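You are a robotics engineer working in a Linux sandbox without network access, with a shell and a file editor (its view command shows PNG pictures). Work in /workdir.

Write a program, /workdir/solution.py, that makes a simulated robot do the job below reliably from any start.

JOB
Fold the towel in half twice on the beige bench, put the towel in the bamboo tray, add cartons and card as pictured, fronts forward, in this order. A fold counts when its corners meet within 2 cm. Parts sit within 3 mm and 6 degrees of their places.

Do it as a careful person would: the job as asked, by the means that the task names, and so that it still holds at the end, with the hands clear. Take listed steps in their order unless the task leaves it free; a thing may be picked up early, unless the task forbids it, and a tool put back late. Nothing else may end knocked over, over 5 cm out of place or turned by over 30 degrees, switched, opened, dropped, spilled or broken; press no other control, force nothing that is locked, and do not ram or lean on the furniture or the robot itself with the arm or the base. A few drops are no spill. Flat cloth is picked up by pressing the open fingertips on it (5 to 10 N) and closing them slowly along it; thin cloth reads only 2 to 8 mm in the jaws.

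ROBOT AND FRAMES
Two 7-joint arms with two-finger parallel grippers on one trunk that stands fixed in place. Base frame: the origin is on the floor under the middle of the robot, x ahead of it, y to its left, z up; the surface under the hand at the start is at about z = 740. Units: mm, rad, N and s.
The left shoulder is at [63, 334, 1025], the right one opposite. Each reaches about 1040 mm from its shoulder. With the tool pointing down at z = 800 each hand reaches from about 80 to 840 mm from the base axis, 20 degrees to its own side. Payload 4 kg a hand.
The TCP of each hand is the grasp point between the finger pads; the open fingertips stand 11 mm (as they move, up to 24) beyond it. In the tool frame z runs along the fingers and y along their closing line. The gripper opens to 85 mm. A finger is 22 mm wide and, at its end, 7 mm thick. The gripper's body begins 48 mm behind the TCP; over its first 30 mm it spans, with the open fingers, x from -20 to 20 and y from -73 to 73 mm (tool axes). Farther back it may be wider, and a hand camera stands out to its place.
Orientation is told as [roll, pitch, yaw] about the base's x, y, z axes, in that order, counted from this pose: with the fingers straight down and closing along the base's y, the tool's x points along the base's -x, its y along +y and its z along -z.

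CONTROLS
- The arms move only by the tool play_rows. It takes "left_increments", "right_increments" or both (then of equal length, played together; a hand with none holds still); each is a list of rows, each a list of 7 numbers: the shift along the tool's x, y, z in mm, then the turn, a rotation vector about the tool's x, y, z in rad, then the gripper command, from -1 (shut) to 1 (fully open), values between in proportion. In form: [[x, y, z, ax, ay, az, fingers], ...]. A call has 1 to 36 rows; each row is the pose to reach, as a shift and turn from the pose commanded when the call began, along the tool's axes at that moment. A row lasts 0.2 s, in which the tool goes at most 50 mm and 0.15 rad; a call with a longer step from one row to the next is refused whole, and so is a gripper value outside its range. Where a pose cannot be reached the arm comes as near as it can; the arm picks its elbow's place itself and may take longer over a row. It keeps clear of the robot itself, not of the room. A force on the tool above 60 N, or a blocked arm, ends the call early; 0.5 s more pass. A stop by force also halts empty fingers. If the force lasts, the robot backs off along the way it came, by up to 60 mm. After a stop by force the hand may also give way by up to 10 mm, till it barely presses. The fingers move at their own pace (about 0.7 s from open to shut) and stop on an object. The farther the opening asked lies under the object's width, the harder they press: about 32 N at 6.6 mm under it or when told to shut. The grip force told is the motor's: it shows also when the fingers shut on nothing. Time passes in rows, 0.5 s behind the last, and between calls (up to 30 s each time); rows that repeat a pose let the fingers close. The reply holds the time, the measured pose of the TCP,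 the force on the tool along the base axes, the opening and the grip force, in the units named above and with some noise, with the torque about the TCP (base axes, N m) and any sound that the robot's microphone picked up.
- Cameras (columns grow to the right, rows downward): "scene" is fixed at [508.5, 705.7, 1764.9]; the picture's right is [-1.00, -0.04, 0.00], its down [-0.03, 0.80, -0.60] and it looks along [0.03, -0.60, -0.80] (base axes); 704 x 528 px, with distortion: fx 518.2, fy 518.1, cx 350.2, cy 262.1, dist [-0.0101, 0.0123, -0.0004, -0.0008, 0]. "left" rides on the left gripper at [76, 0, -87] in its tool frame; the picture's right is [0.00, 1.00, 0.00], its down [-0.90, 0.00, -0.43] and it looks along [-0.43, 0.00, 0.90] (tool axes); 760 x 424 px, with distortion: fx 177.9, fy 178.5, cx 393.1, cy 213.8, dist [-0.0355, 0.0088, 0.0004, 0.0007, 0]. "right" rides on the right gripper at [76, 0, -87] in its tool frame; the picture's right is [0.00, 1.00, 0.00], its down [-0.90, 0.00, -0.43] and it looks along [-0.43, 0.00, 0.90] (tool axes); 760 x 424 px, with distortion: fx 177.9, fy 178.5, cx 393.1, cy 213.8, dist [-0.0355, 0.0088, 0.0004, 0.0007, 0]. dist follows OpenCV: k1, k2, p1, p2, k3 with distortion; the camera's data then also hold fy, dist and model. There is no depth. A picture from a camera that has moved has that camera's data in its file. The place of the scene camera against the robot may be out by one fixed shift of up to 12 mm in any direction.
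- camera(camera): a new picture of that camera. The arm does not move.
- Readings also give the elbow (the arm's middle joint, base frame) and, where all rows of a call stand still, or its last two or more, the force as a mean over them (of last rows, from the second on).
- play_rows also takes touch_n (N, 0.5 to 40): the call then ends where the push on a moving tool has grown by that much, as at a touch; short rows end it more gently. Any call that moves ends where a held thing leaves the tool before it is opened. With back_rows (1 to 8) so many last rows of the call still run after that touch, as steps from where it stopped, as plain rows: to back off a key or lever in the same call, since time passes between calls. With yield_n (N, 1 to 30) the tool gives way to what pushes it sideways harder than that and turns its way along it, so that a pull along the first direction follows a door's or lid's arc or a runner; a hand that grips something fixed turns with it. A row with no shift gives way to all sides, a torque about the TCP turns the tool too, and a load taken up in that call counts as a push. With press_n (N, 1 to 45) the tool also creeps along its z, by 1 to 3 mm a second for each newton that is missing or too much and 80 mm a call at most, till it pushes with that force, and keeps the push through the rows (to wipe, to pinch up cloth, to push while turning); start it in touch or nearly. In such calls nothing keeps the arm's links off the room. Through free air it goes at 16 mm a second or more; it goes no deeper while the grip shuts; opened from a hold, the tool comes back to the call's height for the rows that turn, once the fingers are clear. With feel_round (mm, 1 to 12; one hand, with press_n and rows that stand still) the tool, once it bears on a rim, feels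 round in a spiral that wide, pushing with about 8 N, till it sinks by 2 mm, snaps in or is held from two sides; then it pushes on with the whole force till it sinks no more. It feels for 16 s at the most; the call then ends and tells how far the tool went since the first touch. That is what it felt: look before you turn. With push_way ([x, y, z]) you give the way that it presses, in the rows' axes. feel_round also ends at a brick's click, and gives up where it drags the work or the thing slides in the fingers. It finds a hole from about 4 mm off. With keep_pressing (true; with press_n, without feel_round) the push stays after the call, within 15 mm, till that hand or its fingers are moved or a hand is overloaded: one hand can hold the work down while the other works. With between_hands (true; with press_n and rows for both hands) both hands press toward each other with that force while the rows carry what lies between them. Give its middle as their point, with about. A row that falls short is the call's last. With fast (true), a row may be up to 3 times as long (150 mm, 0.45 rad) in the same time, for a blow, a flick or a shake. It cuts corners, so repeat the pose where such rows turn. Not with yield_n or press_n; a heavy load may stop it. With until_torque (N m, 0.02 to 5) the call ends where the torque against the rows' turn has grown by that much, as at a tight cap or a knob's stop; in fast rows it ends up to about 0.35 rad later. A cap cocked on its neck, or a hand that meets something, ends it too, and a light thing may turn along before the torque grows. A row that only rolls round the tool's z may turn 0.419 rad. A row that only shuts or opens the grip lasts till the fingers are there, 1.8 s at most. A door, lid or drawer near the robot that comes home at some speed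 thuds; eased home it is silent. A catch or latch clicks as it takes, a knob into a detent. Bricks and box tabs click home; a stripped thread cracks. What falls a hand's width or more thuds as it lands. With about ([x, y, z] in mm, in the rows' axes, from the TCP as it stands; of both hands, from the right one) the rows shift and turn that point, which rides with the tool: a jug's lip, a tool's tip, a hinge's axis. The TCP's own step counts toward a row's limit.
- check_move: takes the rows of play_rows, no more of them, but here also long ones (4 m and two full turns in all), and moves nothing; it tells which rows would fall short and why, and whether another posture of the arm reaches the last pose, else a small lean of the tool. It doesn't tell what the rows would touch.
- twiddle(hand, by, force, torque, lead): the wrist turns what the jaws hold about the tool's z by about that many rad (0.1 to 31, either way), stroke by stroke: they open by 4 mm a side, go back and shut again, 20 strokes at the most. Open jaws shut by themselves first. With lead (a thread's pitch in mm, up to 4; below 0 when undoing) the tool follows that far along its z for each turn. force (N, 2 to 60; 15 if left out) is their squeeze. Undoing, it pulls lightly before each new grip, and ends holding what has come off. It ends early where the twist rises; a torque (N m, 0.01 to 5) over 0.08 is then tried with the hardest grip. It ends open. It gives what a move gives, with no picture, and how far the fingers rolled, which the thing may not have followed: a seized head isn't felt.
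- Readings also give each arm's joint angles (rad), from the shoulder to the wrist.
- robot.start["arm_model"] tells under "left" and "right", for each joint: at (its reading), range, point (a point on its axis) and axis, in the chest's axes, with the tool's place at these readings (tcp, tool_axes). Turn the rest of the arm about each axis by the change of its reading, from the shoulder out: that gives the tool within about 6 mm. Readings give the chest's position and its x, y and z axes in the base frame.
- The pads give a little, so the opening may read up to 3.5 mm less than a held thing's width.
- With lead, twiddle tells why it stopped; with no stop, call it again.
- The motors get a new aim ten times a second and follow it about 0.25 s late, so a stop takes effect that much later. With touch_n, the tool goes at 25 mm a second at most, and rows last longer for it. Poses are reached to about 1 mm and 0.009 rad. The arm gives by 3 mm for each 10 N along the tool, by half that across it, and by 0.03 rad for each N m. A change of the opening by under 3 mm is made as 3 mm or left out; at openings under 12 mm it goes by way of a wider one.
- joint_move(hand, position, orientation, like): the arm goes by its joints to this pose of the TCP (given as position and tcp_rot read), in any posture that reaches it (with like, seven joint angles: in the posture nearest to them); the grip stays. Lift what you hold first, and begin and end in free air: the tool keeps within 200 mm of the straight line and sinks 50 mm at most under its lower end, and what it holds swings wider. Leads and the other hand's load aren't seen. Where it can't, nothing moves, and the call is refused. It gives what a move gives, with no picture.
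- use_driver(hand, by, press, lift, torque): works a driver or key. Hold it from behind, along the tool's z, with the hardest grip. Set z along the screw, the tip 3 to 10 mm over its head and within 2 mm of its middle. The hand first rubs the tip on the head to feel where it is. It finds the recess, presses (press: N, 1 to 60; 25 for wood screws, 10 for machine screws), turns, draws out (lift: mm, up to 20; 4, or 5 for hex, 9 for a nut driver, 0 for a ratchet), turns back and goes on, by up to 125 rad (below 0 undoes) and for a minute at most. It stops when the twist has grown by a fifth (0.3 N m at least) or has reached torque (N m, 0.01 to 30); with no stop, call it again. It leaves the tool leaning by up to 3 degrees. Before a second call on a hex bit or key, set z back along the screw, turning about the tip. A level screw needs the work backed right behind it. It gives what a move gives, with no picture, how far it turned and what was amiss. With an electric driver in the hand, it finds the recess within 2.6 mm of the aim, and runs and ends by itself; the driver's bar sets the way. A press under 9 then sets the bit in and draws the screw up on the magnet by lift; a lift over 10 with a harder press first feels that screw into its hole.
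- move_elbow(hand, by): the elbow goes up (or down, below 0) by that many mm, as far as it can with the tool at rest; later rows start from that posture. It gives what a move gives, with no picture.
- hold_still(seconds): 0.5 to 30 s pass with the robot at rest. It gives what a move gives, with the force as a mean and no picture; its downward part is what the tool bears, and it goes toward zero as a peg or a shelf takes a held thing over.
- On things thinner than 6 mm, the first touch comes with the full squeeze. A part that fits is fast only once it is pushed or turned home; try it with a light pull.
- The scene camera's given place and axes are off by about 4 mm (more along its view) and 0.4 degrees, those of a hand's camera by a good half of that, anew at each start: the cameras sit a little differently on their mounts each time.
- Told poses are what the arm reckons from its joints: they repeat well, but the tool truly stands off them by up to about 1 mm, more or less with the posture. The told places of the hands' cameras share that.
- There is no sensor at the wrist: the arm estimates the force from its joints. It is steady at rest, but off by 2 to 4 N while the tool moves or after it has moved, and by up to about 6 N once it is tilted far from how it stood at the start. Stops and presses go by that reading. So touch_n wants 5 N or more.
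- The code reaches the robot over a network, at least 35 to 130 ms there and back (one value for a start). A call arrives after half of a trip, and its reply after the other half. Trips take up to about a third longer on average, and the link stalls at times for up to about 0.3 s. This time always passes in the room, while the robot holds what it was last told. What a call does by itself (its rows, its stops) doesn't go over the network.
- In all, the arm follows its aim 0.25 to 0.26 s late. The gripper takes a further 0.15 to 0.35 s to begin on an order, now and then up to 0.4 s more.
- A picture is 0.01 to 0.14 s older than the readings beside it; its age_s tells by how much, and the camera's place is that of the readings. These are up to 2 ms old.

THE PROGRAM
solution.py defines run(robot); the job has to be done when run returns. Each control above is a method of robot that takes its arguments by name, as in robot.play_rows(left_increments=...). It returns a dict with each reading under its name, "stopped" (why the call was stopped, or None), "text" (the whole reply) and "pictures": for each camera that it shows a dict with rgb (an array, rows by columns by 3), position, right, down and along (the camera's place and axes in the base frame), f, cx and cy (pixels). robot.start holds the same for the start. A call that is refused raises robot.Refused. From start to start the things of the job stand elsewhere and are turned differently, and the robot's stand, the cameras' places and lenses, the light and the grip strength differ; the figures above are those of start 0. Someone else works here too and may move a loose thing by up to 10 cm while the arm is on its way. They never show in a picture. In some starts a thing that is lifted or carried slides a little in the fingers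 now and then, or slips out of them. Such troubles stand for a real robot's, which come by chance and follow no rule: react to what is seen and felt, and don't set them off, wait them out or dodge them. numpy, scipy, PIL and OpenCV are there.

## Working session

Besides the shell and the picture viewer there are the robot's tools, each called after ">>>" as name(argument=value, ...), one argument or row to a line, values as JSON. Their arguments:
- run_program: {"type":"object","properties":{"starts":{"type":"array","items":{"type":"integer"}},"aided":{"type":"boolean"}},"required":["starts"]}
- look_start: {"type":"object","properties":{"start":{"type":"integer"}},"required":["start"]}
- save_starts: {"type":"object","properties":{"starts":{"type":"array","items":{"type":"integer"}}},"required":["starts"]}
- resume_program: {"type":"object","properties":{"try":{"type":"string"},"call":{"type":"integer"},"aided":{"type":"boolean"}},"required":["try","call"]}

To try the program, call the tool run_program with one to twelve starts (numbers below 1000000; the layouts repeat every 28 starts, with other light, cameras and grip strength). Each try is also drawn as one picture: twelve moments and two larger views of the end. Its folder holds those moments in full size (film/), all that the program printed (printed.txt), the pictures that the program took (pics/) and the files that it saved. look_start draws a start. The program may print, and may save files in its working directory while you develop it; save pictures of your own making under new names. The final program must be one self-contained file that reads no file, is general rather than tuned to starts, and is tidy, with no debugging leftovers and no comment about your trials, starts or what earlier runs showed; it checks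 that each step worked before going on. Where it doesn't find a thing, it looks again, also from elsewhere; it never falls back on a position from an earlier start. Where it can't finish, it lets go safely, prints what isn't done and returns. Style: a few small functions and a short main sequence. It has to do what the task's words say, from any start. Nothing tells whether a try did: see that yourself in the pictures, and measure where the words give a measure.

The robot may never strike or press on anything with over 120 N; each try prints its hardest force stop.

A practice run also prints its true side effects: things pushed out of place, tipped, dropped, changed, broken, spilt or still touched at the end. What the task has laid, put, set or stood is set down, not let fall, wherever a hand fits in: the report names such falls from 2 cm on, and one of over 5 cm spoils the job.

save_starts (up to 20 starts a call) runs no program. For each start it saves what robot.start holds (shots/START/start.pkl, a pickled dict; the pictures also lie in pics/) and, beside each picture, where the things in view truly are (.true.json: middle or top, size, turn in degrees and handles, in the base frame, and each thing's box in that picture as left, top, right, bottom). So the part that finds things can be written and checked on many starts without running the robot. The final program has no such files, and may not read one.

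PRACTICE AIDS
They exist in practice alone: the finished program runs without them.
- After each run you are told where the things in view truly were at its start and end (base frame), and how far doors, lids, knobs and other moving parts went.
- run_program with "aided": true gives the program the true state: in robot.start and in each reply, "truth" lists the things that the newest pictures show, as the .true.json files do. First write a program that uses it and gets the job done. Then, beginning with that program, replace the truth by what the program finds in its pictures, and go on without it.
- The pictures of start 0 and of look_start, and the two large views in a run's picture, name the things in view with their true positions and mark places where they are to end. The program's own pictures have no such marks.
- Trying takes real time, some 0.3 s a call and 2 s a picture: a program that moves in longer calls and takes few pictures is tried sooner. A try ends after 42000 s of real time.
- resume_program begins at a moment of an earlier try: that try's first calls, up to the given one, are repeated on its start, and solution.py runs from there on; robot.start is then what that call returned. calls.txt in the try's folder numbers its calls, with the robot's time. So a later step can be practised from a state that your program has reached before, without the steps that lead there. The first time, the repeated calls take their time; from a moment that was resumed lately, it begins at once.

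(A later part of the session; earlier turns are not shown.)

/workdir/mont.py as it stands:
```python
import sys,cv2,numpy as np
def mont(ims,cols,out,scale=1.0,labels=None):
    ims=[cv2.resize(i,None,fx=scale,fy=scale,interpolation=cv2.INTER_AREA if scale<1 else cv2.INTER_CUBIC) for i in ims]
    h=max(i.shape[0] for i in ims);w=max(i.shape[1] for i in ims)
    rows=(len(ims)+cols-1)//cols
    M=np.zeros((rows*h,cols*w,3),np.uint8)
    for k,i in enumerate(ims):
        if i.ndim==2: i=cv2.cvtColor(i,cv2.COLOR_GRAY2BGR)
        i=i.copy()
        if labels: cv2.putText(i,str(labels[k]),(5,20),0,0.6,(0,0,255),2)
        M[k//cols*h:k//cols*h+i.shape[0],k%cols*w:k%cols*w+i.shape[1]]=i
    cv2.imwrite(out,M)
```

View /workdir/v/sc0.png

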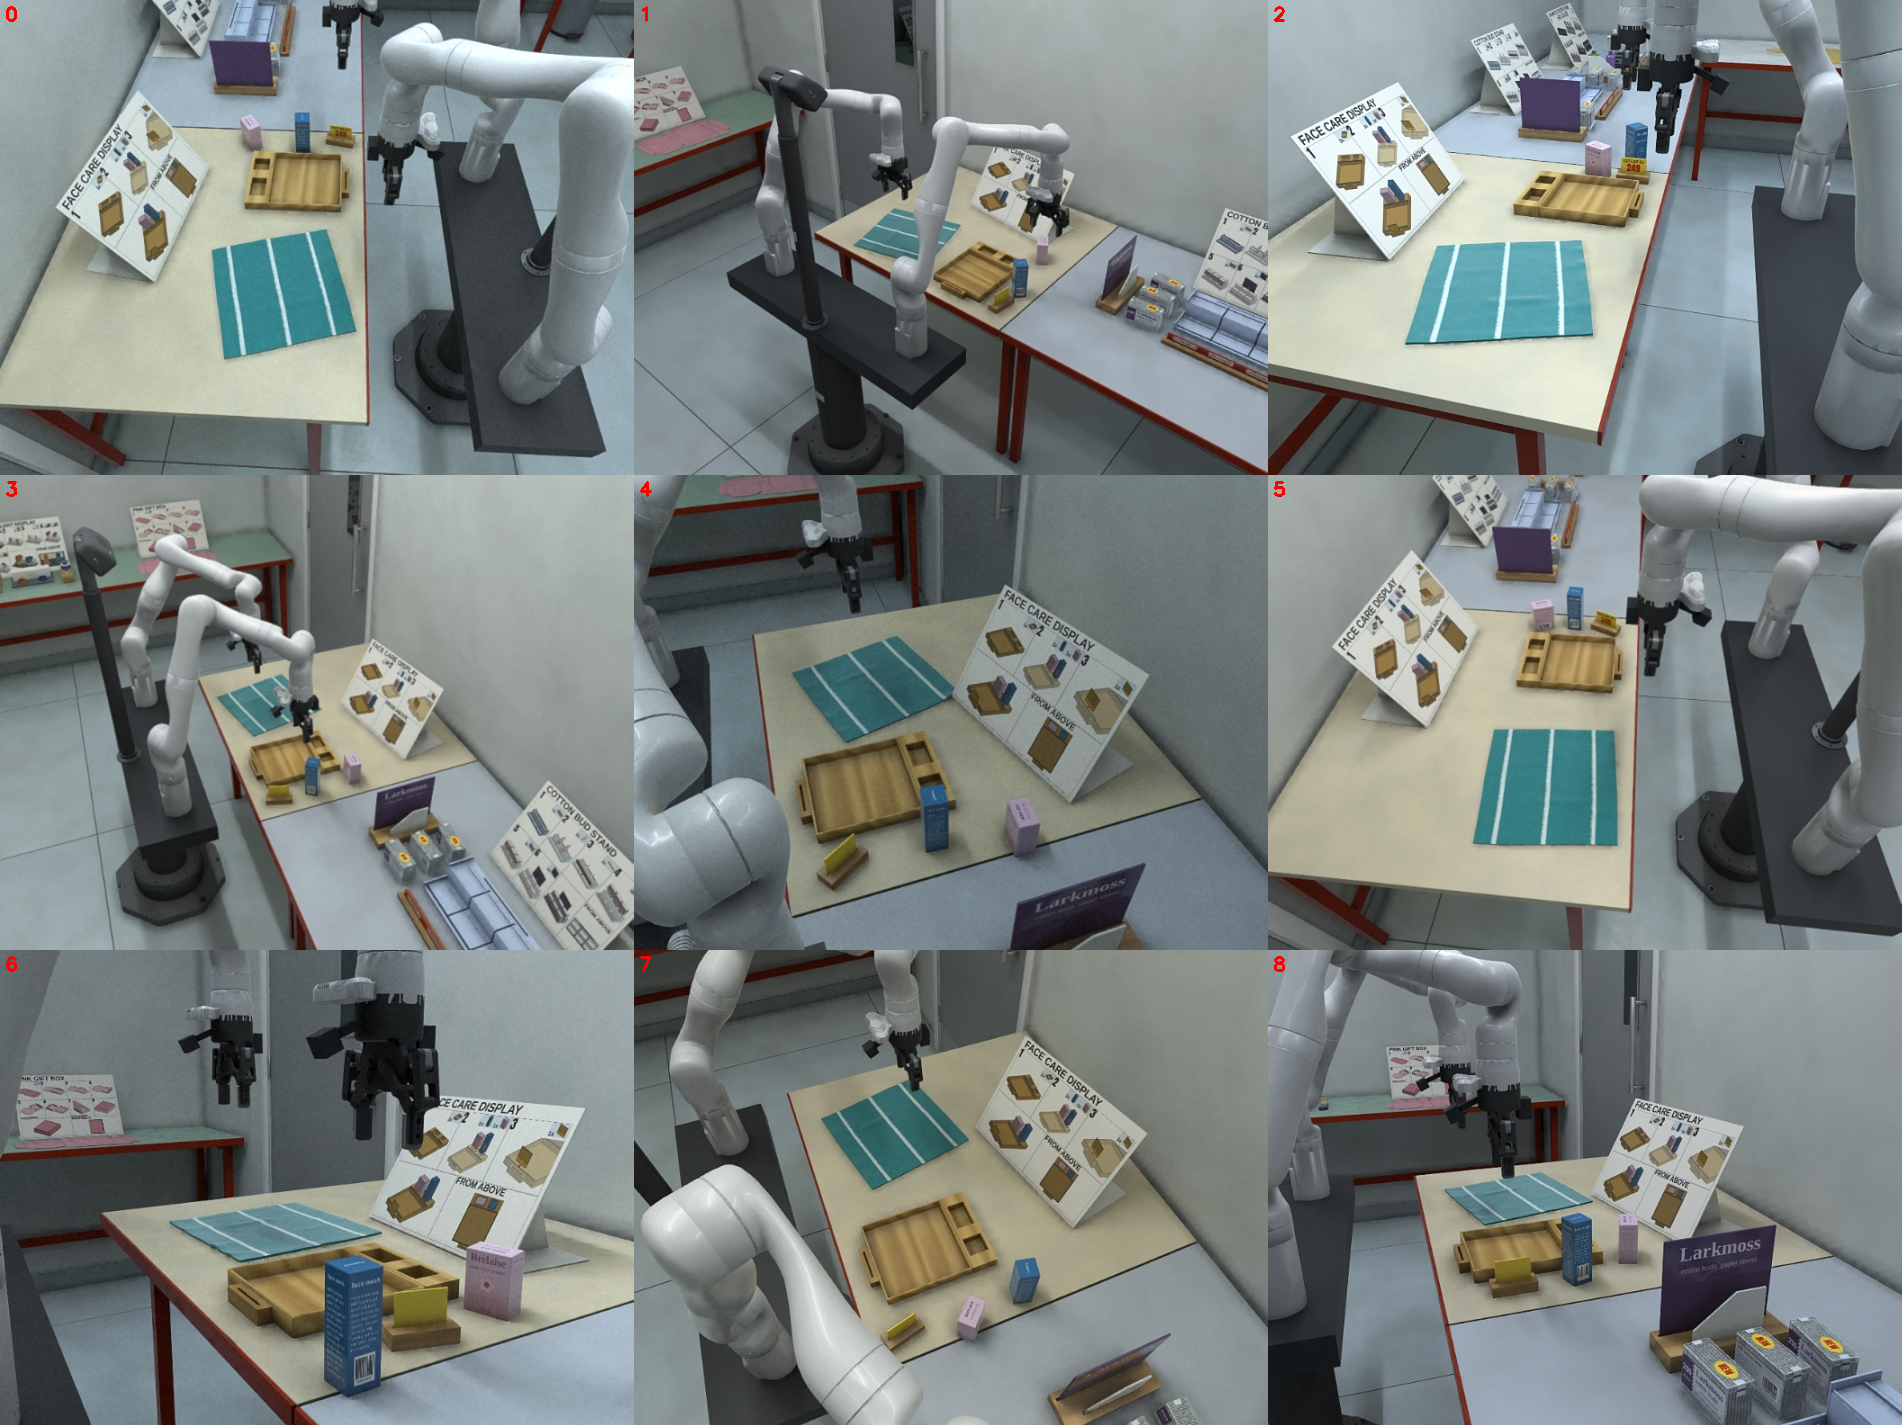

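View /workdir/v/sc9.png

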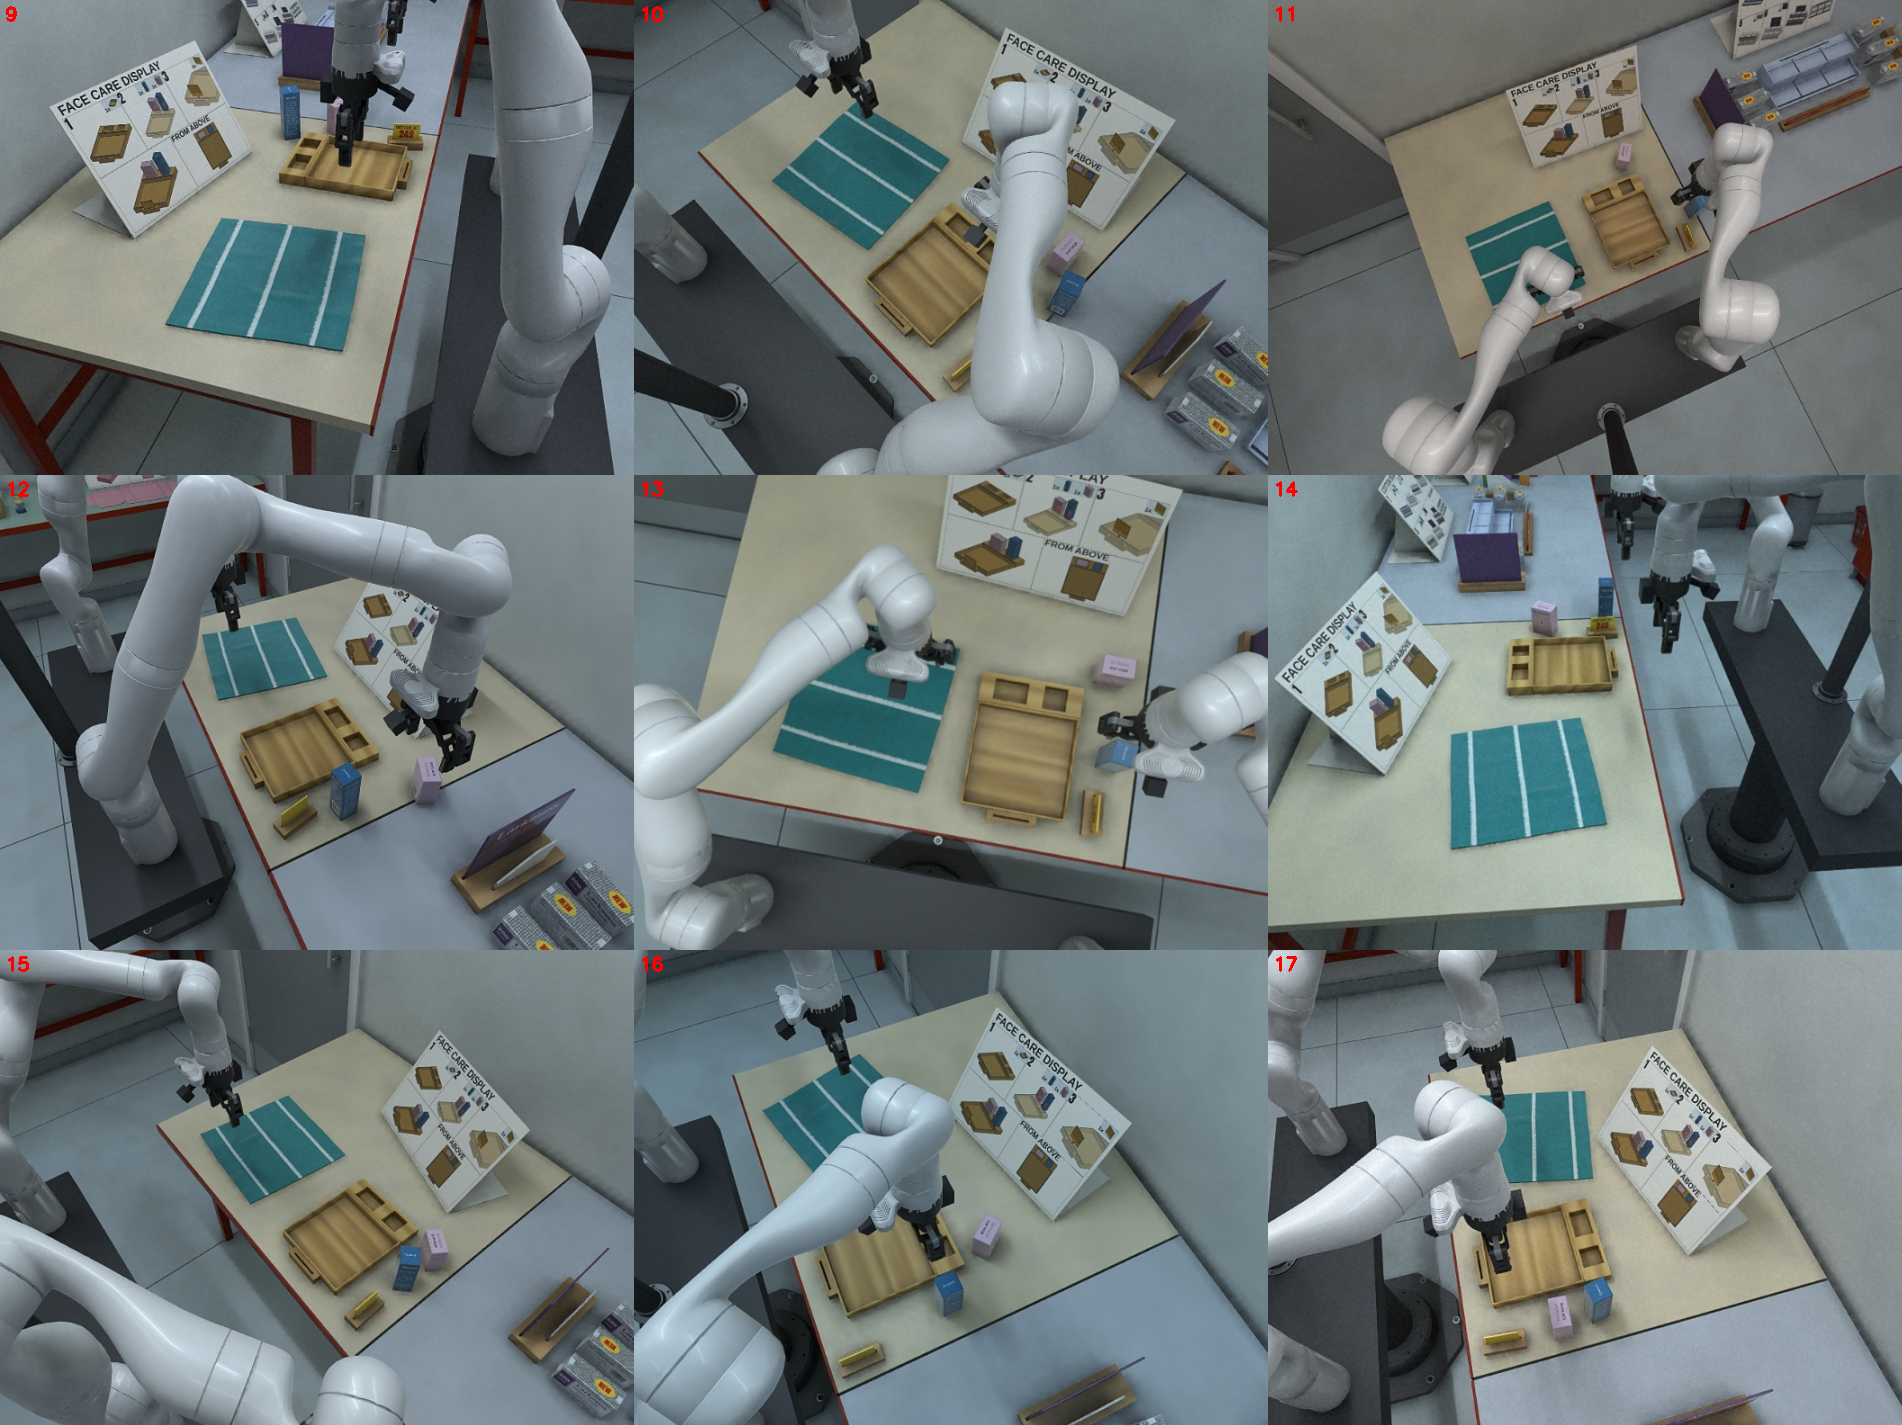

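View /workdir/v/sc18.png

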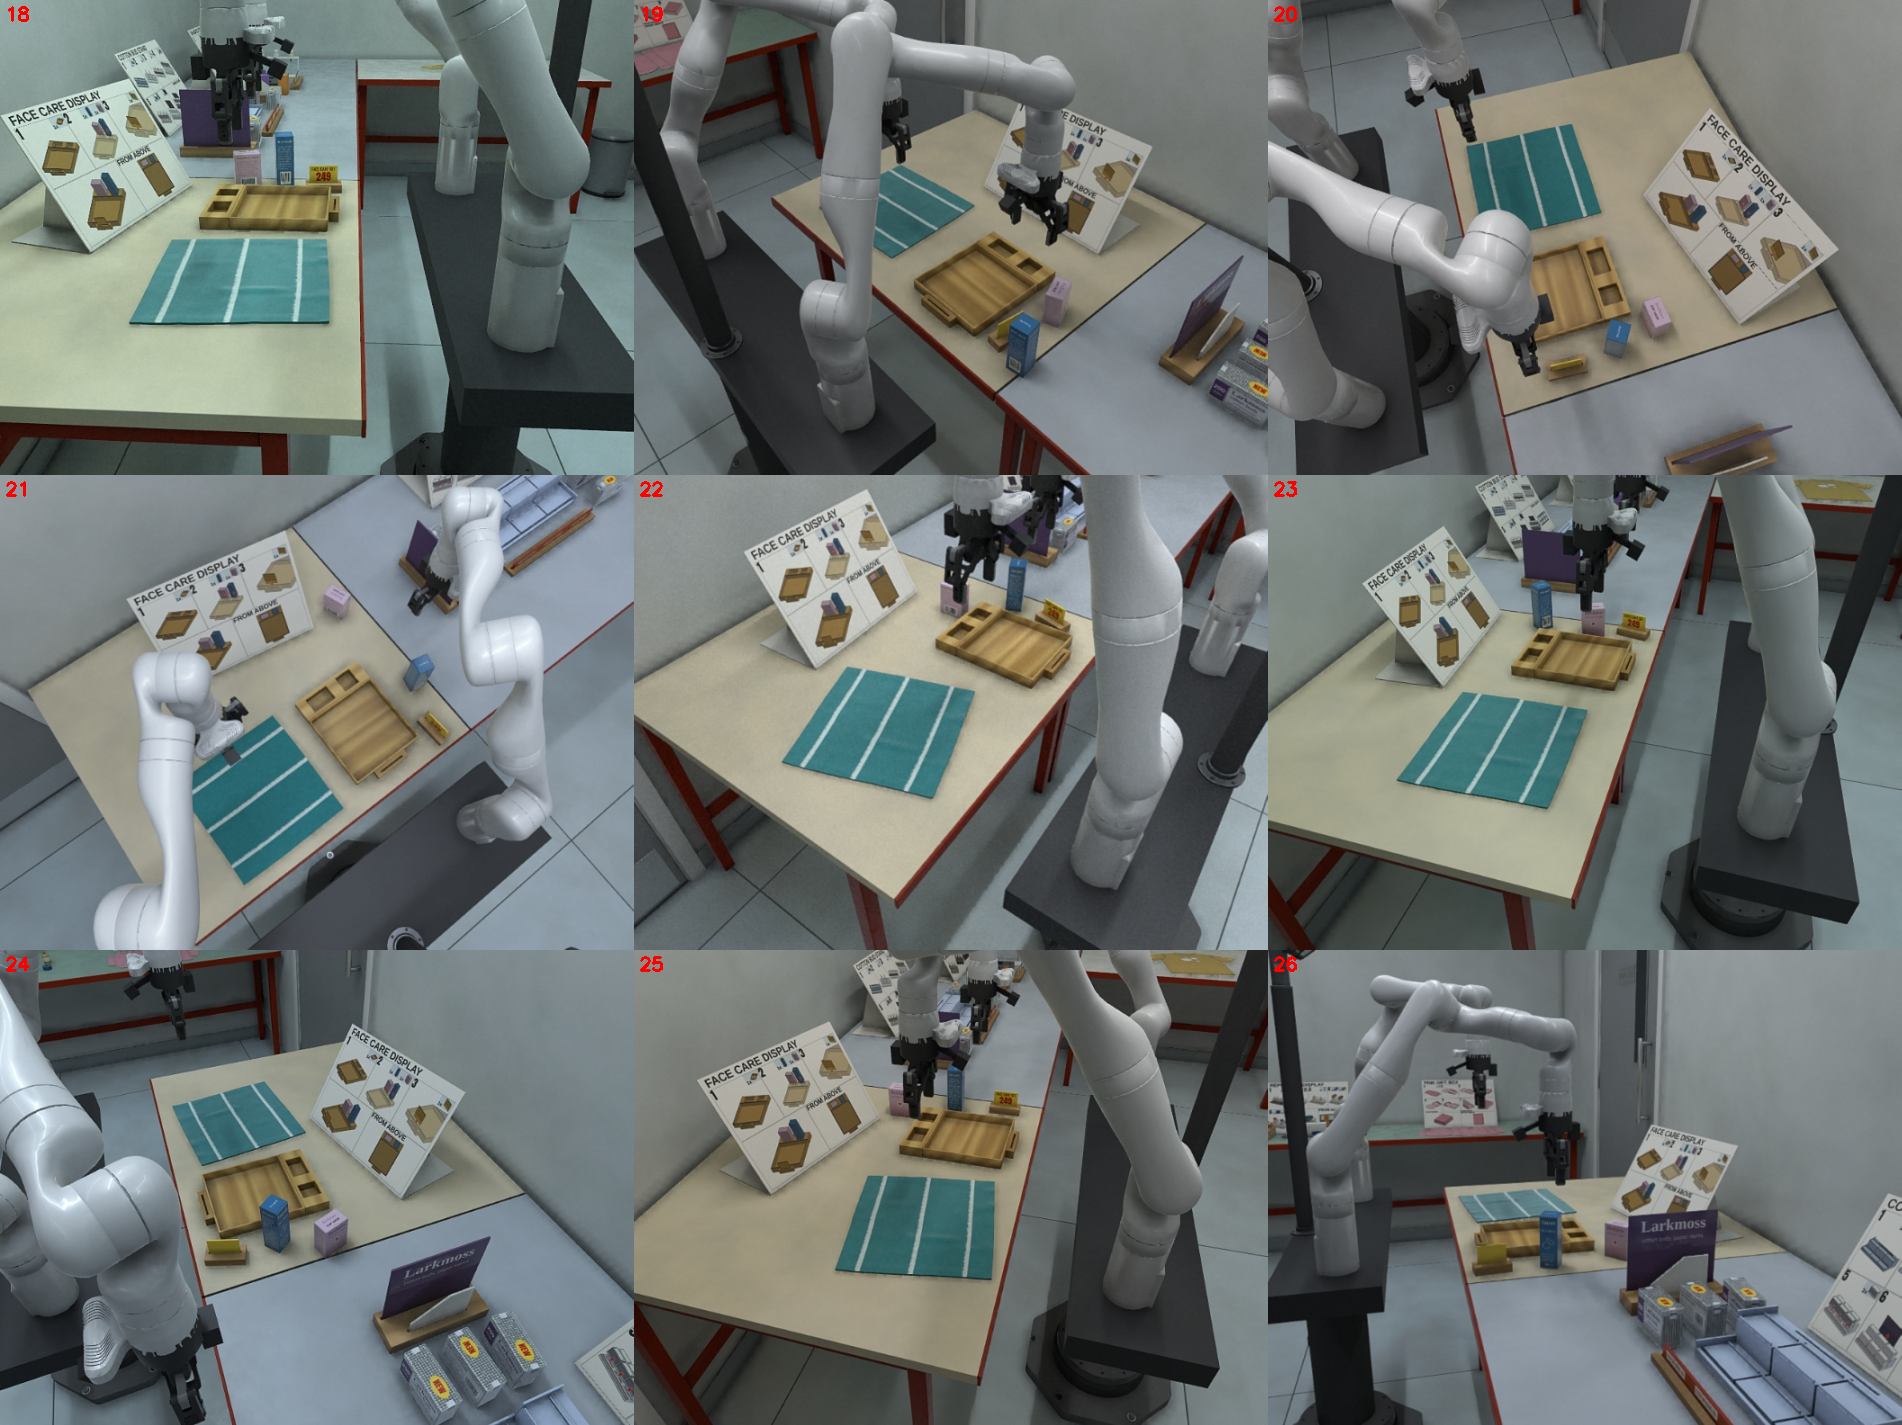

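```bash
cd /workdir; python3 -c "
import json,pickle,numpy as np
for i in range(40):
    t=json.load(open(f'shots/{i}/pics/000_scene.true.json'))['things']
    s=pickle.load(open(f'shots/{i}/start.pkl','rb'))
    o=f'{i:2d} '
    for x in t:
        n=x['name']
        if n=='towel':
            c=np.array(x['corners']); e=c[1]-c[0]; e2=c[2]-c[1]
            o+='tw %s %.0fx%.0f y%.0f|'%(list(map(int,x['centre'][:2])),np.linalg.norm(e),np.linalg.norm(e2),np.degrees(np.arctan2(e[1],e[0])))
        elif 'centre' in x: o+=' %s %s %s y%.0f|'%(n[:1]+n.split()[-1][:2],list(map(int,x['centre'][:2])),'x'.join(str(int(a)) for a in x['size']),x['yaw'])
        elif n=='beige bench': o+=' B %s %s y%.0f|'%(list(map(int,x['top'])),x['size'],x['yaw'])
    print(o.replace(', ',','))
"
```

```text
 0 tw [617,112] 314x318 y-75| B [815,-30,740] [900.0,820.0] y-90| pca [474,-442] 70x3x62 y169| sca [756,-421] 66x40x90 y124| lca [592,-397] 44x44x135 y-86| pre [474,-442] 90x40x22 y169| btr [594,-252] 212x297x30 y-90|
 1 tw [524,121] 313x317 y-76| B [715,-30,740] [900.0,820.0] y-90| pca [403,-424] 70x3x62 y172| sca [722,-379] 66x40x90 y31| lca [497,-431] 44x44x135 y138| pre [403,-424] 90x40x22 y172| hca [715,-689] 200x4x190 y0| btr [494,-252] 212x297x30 y-90| ldi [715,-730] 127x4x105 y0| cre [715,-710] 220x75x30 y0| nbo [630,-835] 107x43x76 y-86|
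 2 tw [651,139] 313x318 y-72| B [815,-30,740] [900.0,820.0] y-90| pca [493,-417] 70x3x62 y-179| sca [596,-431] 66x40x90 y150| lca [499,-487] 44x44x135 y-133| pre [493,-418] 90x40x22 y-179| hca [815,-689] 200x4x190 y0| btr [594,-252] 212x297x30 y-90| cre [815,-710] 220x75x30 y0| nbo [730,-835] 107x43x76 y-86|
 3 tw [526,126] 313x318 y-78| B [715,-30,740] [900.0,820.0] y-90| pca [388,-424] 70x3x62 y162| sca [663,-411] 66x40x90 y87| lca [511,-423] 44x44x135 y144| pre [388,-424] 90x40x22 y162| btr [494,-252] 212x297x30 y-90| hca [715,-689] 200x4x190 y0|
 4 tw [578,143] 314x316 y-75| B [715,20,740] [900.0,820.0] y-90| pca [404,-374] 70x3x62 y-147| sca [732,-422] 66x40x90 y-94| lca [579,-371] 44x44x135 y-95| nbo [630,-785] 107x43x76 y-86| btr [494,-202] 212x297x30 y-90| hca [715,-639] 200x4x190 y0| pre [404,-374] 90x40x22 y-147|
 5 tw [650,209] 314x318 y-85| B [865,20,740] [900.0,820.0] y-90| pca [555,-375] 70x3x62 y157| sca [759,-373] 66x40x90 y21| lca [654,-386] 44x44x135 y-5|
 6 tw [623,165] 314x318 y-86| B [765,20,740] [900.0,820.0] y-90| pca [552,-389] 70x3x62 y165| sca [698,-367] 66x40x90 y-73| lca [422,-434] 44x44x135 y-178| pre [552,-389] 90x40x22 y165| btr [544,-202] 212x297x30 y-90| hca [765,-639] 200x4x190 y0|
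 7 tw [504,204] 314x318 y-78| B [665,20,740] [900.0,820.0] y-90| pca [328,-382] 70x3x62 y-167| sca [472,-424] 66x40x90 y-136| lca [609,-399] 44x44x135 y-103| nbo [580,-785] 107x43x76 y-86| btr [444,-202] 212x297x30 y-90| lle [865,-66] 420x193x265 y-78| hca [665,-639] 200x4x190 y0|
 8 tw [609,125] 314x319 y-78| B [765,-30,740] [900.0,820.0] y-90| pca [487,-408] 70x3x62 y180| sca [753,-345] 66x40x90 y-110| lca [617,-409] 44x44x135 y-164| pre [487,-408] 90x40x22 y180| btr [544,-252] 212x297x30 y-90| hca [765,-689] 200x4x190 y0|
 9 tw [494,117] 314x318 y-85| B [665,-80,740] [900.0,820.0] y-90| pca [330,-455] 70x3x62 y-166| sca [513,-485] 66x40x90 y-134| lca [638,-426] 44x44x135 y122| pre [330,-455] 90x40x22 y-166| btr [444,-302] 212x297x30 y-90| hca [665,-739] 200x4x190 y0| ldi [665,-780] 127x4x105 y0| cre [665,-760] 220x75x30 y0|
10 tw [507,238] 314x317 y-82| B [665,120,740] [900.0,820.0] y-90| pca [335,-291] 70x3x62 y174| sca [667,-275] 66x40x90 y3| lca [585,-337] 44x44x135 y108| btr [444,-102] 212x297x30 y-90| pre [335,-291] 90x40x22 y174| hca [665,-539] 200x4x190 y0| lle [868,-73] 420x193x265 y-83|
11 tw [515,68] 314x318 y-89| B [715,-80,740] [900.0,820.0] y-90| pca [369,-469] 70x3x62 y176| sca [708,-384] 66x40x90 y146| lca [446,-531] 44x44x135 y-180| pre [369,-469] 90x40x22 y176| btr [494,-302] 212x297x30 y-90|
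12 tw [494,146] 318x313 y-9| B [665,-30,740] [900.0,820.0] y-90| pca [341,-418] 70x3x62 y-166| sca [630,-483] 66x40x90 y64| lca [448,-439] 44x44x135 y95| hca [665,-689] 200x4x190 y0| ldi [665,-730] 127x4x105 y0| cre [665,-710] 220x75x30 y0| pre [341,-418] 90x40x22 y-166| btr [444,-252] 212x297x30 y-90| nbo [580,-835] 107x43x76 y-86| nbo [668,-835] 107x43x76 y93| nbo [756,-835] 107x43x76 y-96|
13 tw [494,181] 319x313 y-6| B [665,70,740] [900.0,820.0] y-90| pca [344,-312] 70x3x62 y-177| sca [633,-309] 66x40x90 y-91| lca [457,-330] 44x44x135 y172| pre [344,-312] 90x40x22 y-177| btr [444,-152] 212x297x30 y-90| hca [665,-589] 200x4x190 y0| lle [884,-123] 420x193x265 y-95|
14 tw [747,225] 314x317 y-84| B [865,70,740] [900.0,820.0] y-90| pca [521,-297] 70x3x62 y-176| sca [690,-330] 66x40x90 y152| lca [504,-381] 44x44x135 y176| pre [521,-297] 90x40x22 y-176| btr [644,-152] 212x297x30 y-90|
15 tw [677,185] 318x313 y-4| B [865,20,740] [900.0,820.0] y-90| pca [544,-380] 70x3x62 y-177| sca [765,-378] 66x40x90 y-124| lca [665,-380] 44x44x135 y-45| btr [644,-202] 212x297x30 y-90|
16 tw [487,307] 313x318 y-74| B [665,120,740] [900.0,820.0] y-90| pca [314,-299] 70x3x62 y179| sca [660,-177] 66x40x90 y-142| lca [526,-267] 44x44x135 y1| btr [444,-102] 212x297x30 y-90| pre [314,-299] 90x40x22 y179| hca [665,-539] 200x4x190 y0|
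17 tw [606,210] 318x313 y-12| B [765,70,740] [900.0,820.0] y-90| pca [428,-338] 70x3x62 y175| sca [555,-330] 66x40x90 y86| lca [639,-322] 44x44x135 y101| pre [428,-338] 90x40x22 y175| btr [544,-152] 212x297x30 y-90|
18 tw [516,166] 314x318 y-87| B [715,70,740] [900.0,820.0] y-90| pca [388,-304] 70x3x62 y-175| sca [583,-331] 66x40x90 y16| lca [489,-342] 44x44x135 y11| btr [494,-152] 212x297x30 y-90| pre [388,-304] 90x40x22 y-175| hca [715,-589] 200x4x190 y0| lle [869,-140] 420x193x265 y-104| cre [715,-610] 220x75x30 y0|
19 tw [540,141] 314x318 y-86| B [715,-30,740] [900.0,820.0] y-90| pca [424,-411] 70x3x62 y173| sca [551,-434] 66x40x90 y-160| lca [384,-480] 44x44x135 y98| pre [424,-411] 90x40x22 y173| btr [494,-252] 212x297x30 y-90| hca [715,-689] 200x4x190 y0|
20 tw [562,146] 318x312 y-2| B [765,20,740] [900.0,820.0] y-90| pca [511,-384] 70x3x62 y176| sca [737,-341] 66x40x90 y-87| lca [633,-369] 44x44x135 y56| pre [511,-384] 90x40x22 y176| btr [544,-202] 212x297x30 y-90|
21 tw [448,75] 314x318 y-90| B [665,-30,740] [900.0,820.0] y-90| pca [313,-409] 70x3x62 y-176| sca [763,-422] 66x40x90 y20| lca [449,-456] 44x44x135 y78| hca [665,-689] 200x4x190 y0| cre [665,-710] 220x75x30 y0| pre [313,-409] 90x40x22 y-176| btr [444,-252] 212x297x30 y-90| nbo [580,-835] 107x43x76 y-86| nbo [668,-835] 107x43x76 y93| nbo [756,-835] 107x43x76 y-96|
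22 tw [567,288] 314x317 y-71| B [715,120,740] [900.0,820.0] y-90| pca [448,-254] 70x3x62 y164| sca [695,-156] 66x40x90 y4| lca [575,-275] 44x44x135 y112| pre [448,-255] 90x40x22 y164| btr [494,-102] 212x297x30 y-90| hca [715,-539] 200x4x190 y0|
23 tw [612,263] 313x317 y-88| B [765,120,740] [900.0,820.0] y-90| pca [431,-292] 70x3x62 y169| sca [548,-267] 66x40x90 y-158| lca [704,-269] 44x44x135 y51| pre [431,-292] 90x40x22 y169| btr [544,-102] 212x297x30 y-90| hca [765,-539] 200x4x190 y0|
24 tw [568,138] 314x318 y-84| B [765,20,740] [900.0,820.0] y-90| pca [418,-363] 70x3x62 y161| sca [650,-415] 66x40x90 y19| lca [538,-364] 44x44x135 y37| nbo [680,-785] 107x43x76 y-86| btr [544,-202] 212x297x30 y-90|
25 tw [501,245] 314x317 y-80| B [715,120,740] [900.0,820.0] y-90| pca [409,-290] 70x3x62 y-179| sca [705,-201] 66x40x90 y-178| lca [557,-271] 44x44x135 y-87| pre [409,-290] 90x40x22 y-179| btr [494,-102] 212x297x30 y-90| hca [715,-539] 200x4x190 y0|
26 tw [561,129] 314x318 y-85| B [765,-30,740] [900.0,820.0] y-90| pca [415,-432] 70x3x62 y-175| sca [741,-414] 66x40x90 y-52| lca [558,-434] 44x44x135 y-28| pre [415,-432] 90x40x22 y-175| hca [765,-689] 200x4x190 y0| btr [544,-252] 212x297x30 y-90| ldi [765,-730] 127x4x105 y0| cre [765,-710] 220x75x30 y0| nbo [680,-835] 107x43x76 y-86| nbo [768,-835] 107x43x76 y93|
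27 tw [457,261] 313x318 y-78| B [665,120,740] [900.0,820.0] y-90| pca [392,-263] 70x3x62 y-167| sca [638,-285] 66x40x90 y172| lca [556,-251] 44x44x135 y-78| pre [392,-263] 90x40x22 y-167| btr [444,-102] 212x297x30 y-90| hca [665,-539] 200x4x190 y0| cre [665,-560] 220x75x30 y0| lle [846,16] 420x193x265 y-98|
28 tw [617,112] 314x318 y-75| B [815,-30,740] [900.0,820.0] y-90| pca [474,-442] 70x3x62 y169| sca [756,-421] 66x40x90 y124| lca [592,-397] 44x44x135 y-86| pre [474,-442] 90x40x22 y169| btr [594,-252] 212x297x30 y-90|
29 tw [524,121] 313x317 y-76| B [715,-30,740] [900.0,820.0] y-90| pca [403,-424] 70x3x62 y172| sca [722,-379] 66x40x90 y31| lca [497,-431] 44x44x135 y138| hca [715,-689] 200x4x190 y0| pre [403,-424] 90x40x22 y172| ldi [715,-730] 127x4x105 y0| cre [715,-710] 220x75x30 y0| nbo [630,-835] 107x43x76 y-86| btr [494,-252] 212x297x30 y-90| nbo [718,-835] 107x43x76 y93|
30 tw [651,139] 314x318 y-72| B [815,-30,740] [900.0,820.0] y-90| pca [493,-417] 70x3x62 y-179| sca [596,-431] 66x40x90 y150| lca [499,-487] 44x44x135 y-133| pre [493,-417] 90x40x22 y-179| hca [815,-689] 200x4x190 y0| btr [594,-252] 212x297x30 y-90| cre [815,-710] 220x75x30 y0| nbo [730,-835] 107x43x76 y-86|
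31 tw [526,126] 313x318 y-78| B [715,-30,740] [900.0,820.0] y-90| pca [387,-425] 70x3x62 y162| sca [663,-412] 66x40x90 y87| lca [511,-424] 44x44x135 y144| pre [387,-425] 90x40x22 y162| btr [494,-252] 212x297x30 y-90| hca [715,-689] 200x4x190 y0|
32 tw [578,143] 314x316 y-75| B [715,20,740] [900.0,820.0] y-90| pca [404,-374] 70x3x62 y-147| sca [732,-422] 66x40x90 y-94| lca [579,-371] 44x44x135 y-95| nbo [630,-785] 107x43x76 y-86| hca [715,-639] 200x4x190 y0| pre [404,-374] 90x40x22 y-147| btr [494,-202] 212x297x30 y-90|
33 tw [650,209] 314x318 y-86| B [865,20,740] [900.0,820.0] y-90| pca [555,-375] 70x3x62 y157| sca [758,-373] 66x40x90 y21| lca [654,-387] 44x44x135 y-5|
34 tw [623,165] 314x318 y-86| B [765,20,740] [900.0,820.0] y-90| pca [552,-389] 70x3x62 y165| sca [698,-366] 66x40x90 y-73| lca [422,-434] 44x44x135 y-178| pre [552,-389] 90x40x22 y165| hca [765,-639] 200x4x190 y0| btr [544,-202] 212x297x30 y-90| ldi [765,-680] 127x4x105 y0| cre [765,-660] 220x75x30 y0| nbo [680,-785] 107x43x76 y-86|
35 tw [504,204] 314x318 y-78| B [665,20,740] [900.0,820.0] y-90| pca [328,-382] 70x3x62 y-167| sca [472,-424] 66x40x90 y-136| lca [609,-399] 44x44x135 y-103| hca [665,-639] 200x4x190 y0| btr [444,-202] 212x297x30 y-90| pre [328,-382] 90x40x22 y-167| ldi [665,-680] 127x4x105 y0| cre [665,-660] 220x75x30 y0|
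36 tw [609,125] 314x319 y-78| B [765,-30,740] [900.0,820.0] y-90| pca [487,-408] 70x3x62 y180| sca [753,-345] 66x40x90 y-110| lca [617,-409] 44x44x135 y-164| nbo [680,-835] 107x43x76 y-86|
37 tw [494,117] 314x318 y-85| B [665,-80,740] [900.0,820.0] y-90| pca [330,-455] 70x3x62 y-166| sca [513,-485] 66x40x90 y-134| lca [638,-426] 44x44x135 y122| pre [330,-455] 90x40x22 y-166| hca [665,-739] 200x4x190 y0| btr [444,-302] 212x297x30 y-90| ldi [665,-780] 127x4x105 y0| cre [665,-760] 220x75x30 y0| lle [852,-135] 420x193x265 y-105| nbo [580,-885] 107x43x76 y-86| nbo [668,-885] 107x43x76 y93|
38 tw [507,238] 314x317 y-82| B [665,120,740] [900.0,820.0] y-90| pca [335,-291] 70x3x62 y174| sca [667,-275] 66x40x90 y3| lca [585,-337] 44x44x135 y108| pre [335,-291] 90x40x22 y174| btr [444,-102] 212x297x30 y-90| hca [665,-539] 200x4x190 y0|
39 tw [515,68] 314x318 y-89| B [715,-80,740] [900.0,820.0] y-90| pca [369,-469] 70x3x62 y176| sca [708,-384] 66x40x90 y146| lca [447,-531] 44x44x135 y-180| pre [369,-469] 90x40x22 y176| hca [715,-739] 200x4x190 y0| btr [494,-302] 212x297x30 y-90| ldi [715,-780] 127x4x105 y0| cre [715,-760] 220x75x30 y0| nbo [630,-885] 107x43x76 y-86|
```

```bash
cd /workdir; python3 -c "
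from mont import *
a=cv2.imread('shots/6/pics/000_scene.png'); b=cv2.imread('shots/4/pics/000_scene.png'); c=cv2.imread('shots/13/pics/000_scene.png')
mont([a[160:360,400:660],b[110:370,350:620],a[300:510,240:600],c[0:260,330:620]],2,'v/z.png',2.8)
"
```

```text
(no output)
```

View /workdir/v/z.png

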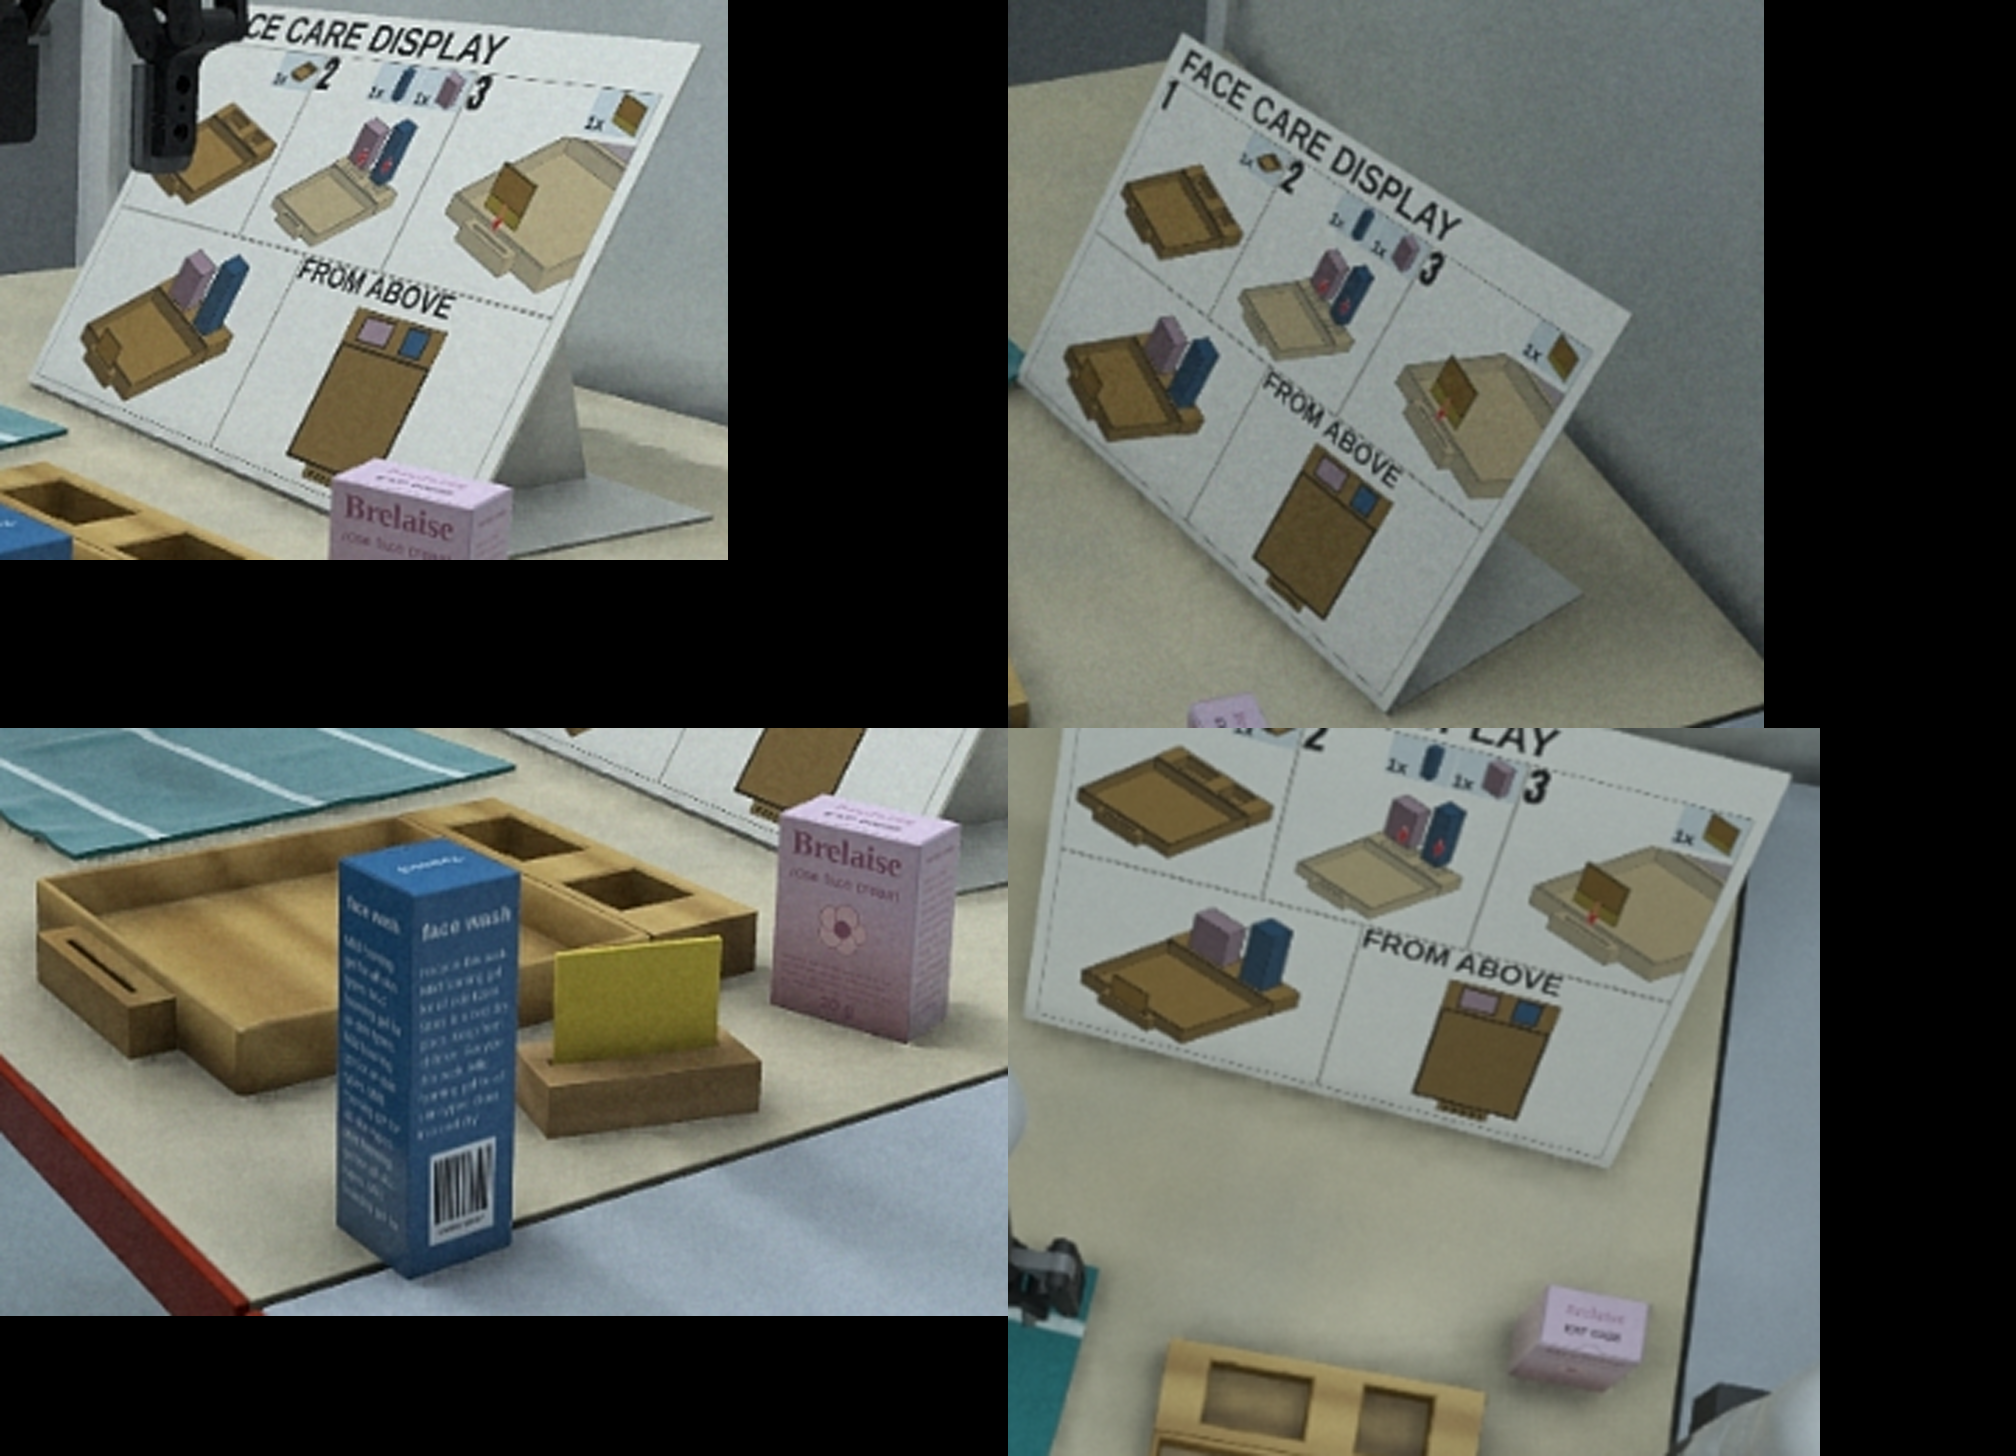

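>>> look_start(
  start=13,
)

```text
clock: 0.0
left_position: [537.8, 79.8, 1000.1]
left_tcp_rot: [0.0, 0.0, 0.002]
left_ft_force: [0.0, 0.0, 0.0]
left_wrist_torque: [0.0, 0.0, 0.0]
left_gripper_width: 85.3
left_finger_force: 0.1
left_joint angles: [0.215, 0.641, -0.515, 1.183, 0.304, 1.391, 2.443]
left_elbow: [304.0, 283.1, 1364.0]
right_position: [454.5, -298.3, 1073.1]
right_tcp_rot: [0.0, 0.0, 0.0]
right_ft_force: [0.0, 0.0, 0.0]
right_wrist_torque: [0.0, 0.0, 0.0]
right_gripper_width: 85.3
right_finger_force: 0.2
right_joint angles: [-0.789, 0.578, -1.471, 1.511, 0.574, 1.566, 2.477]
right_elbow: [211.0, -497.0, 1380.9]
chest position: [0.0, -0.1, 1024.8]
chest axes: [[1.0, 0.0004, 0.0], [-0.0004, 1.0, 0.0], [0.0, 0.0, 1.0]]
pictures: runs/003_start13/pics/000_scene.png, runs/003_start13/pics/000_right.png, runs/003_start13/pics/000_left.png
```

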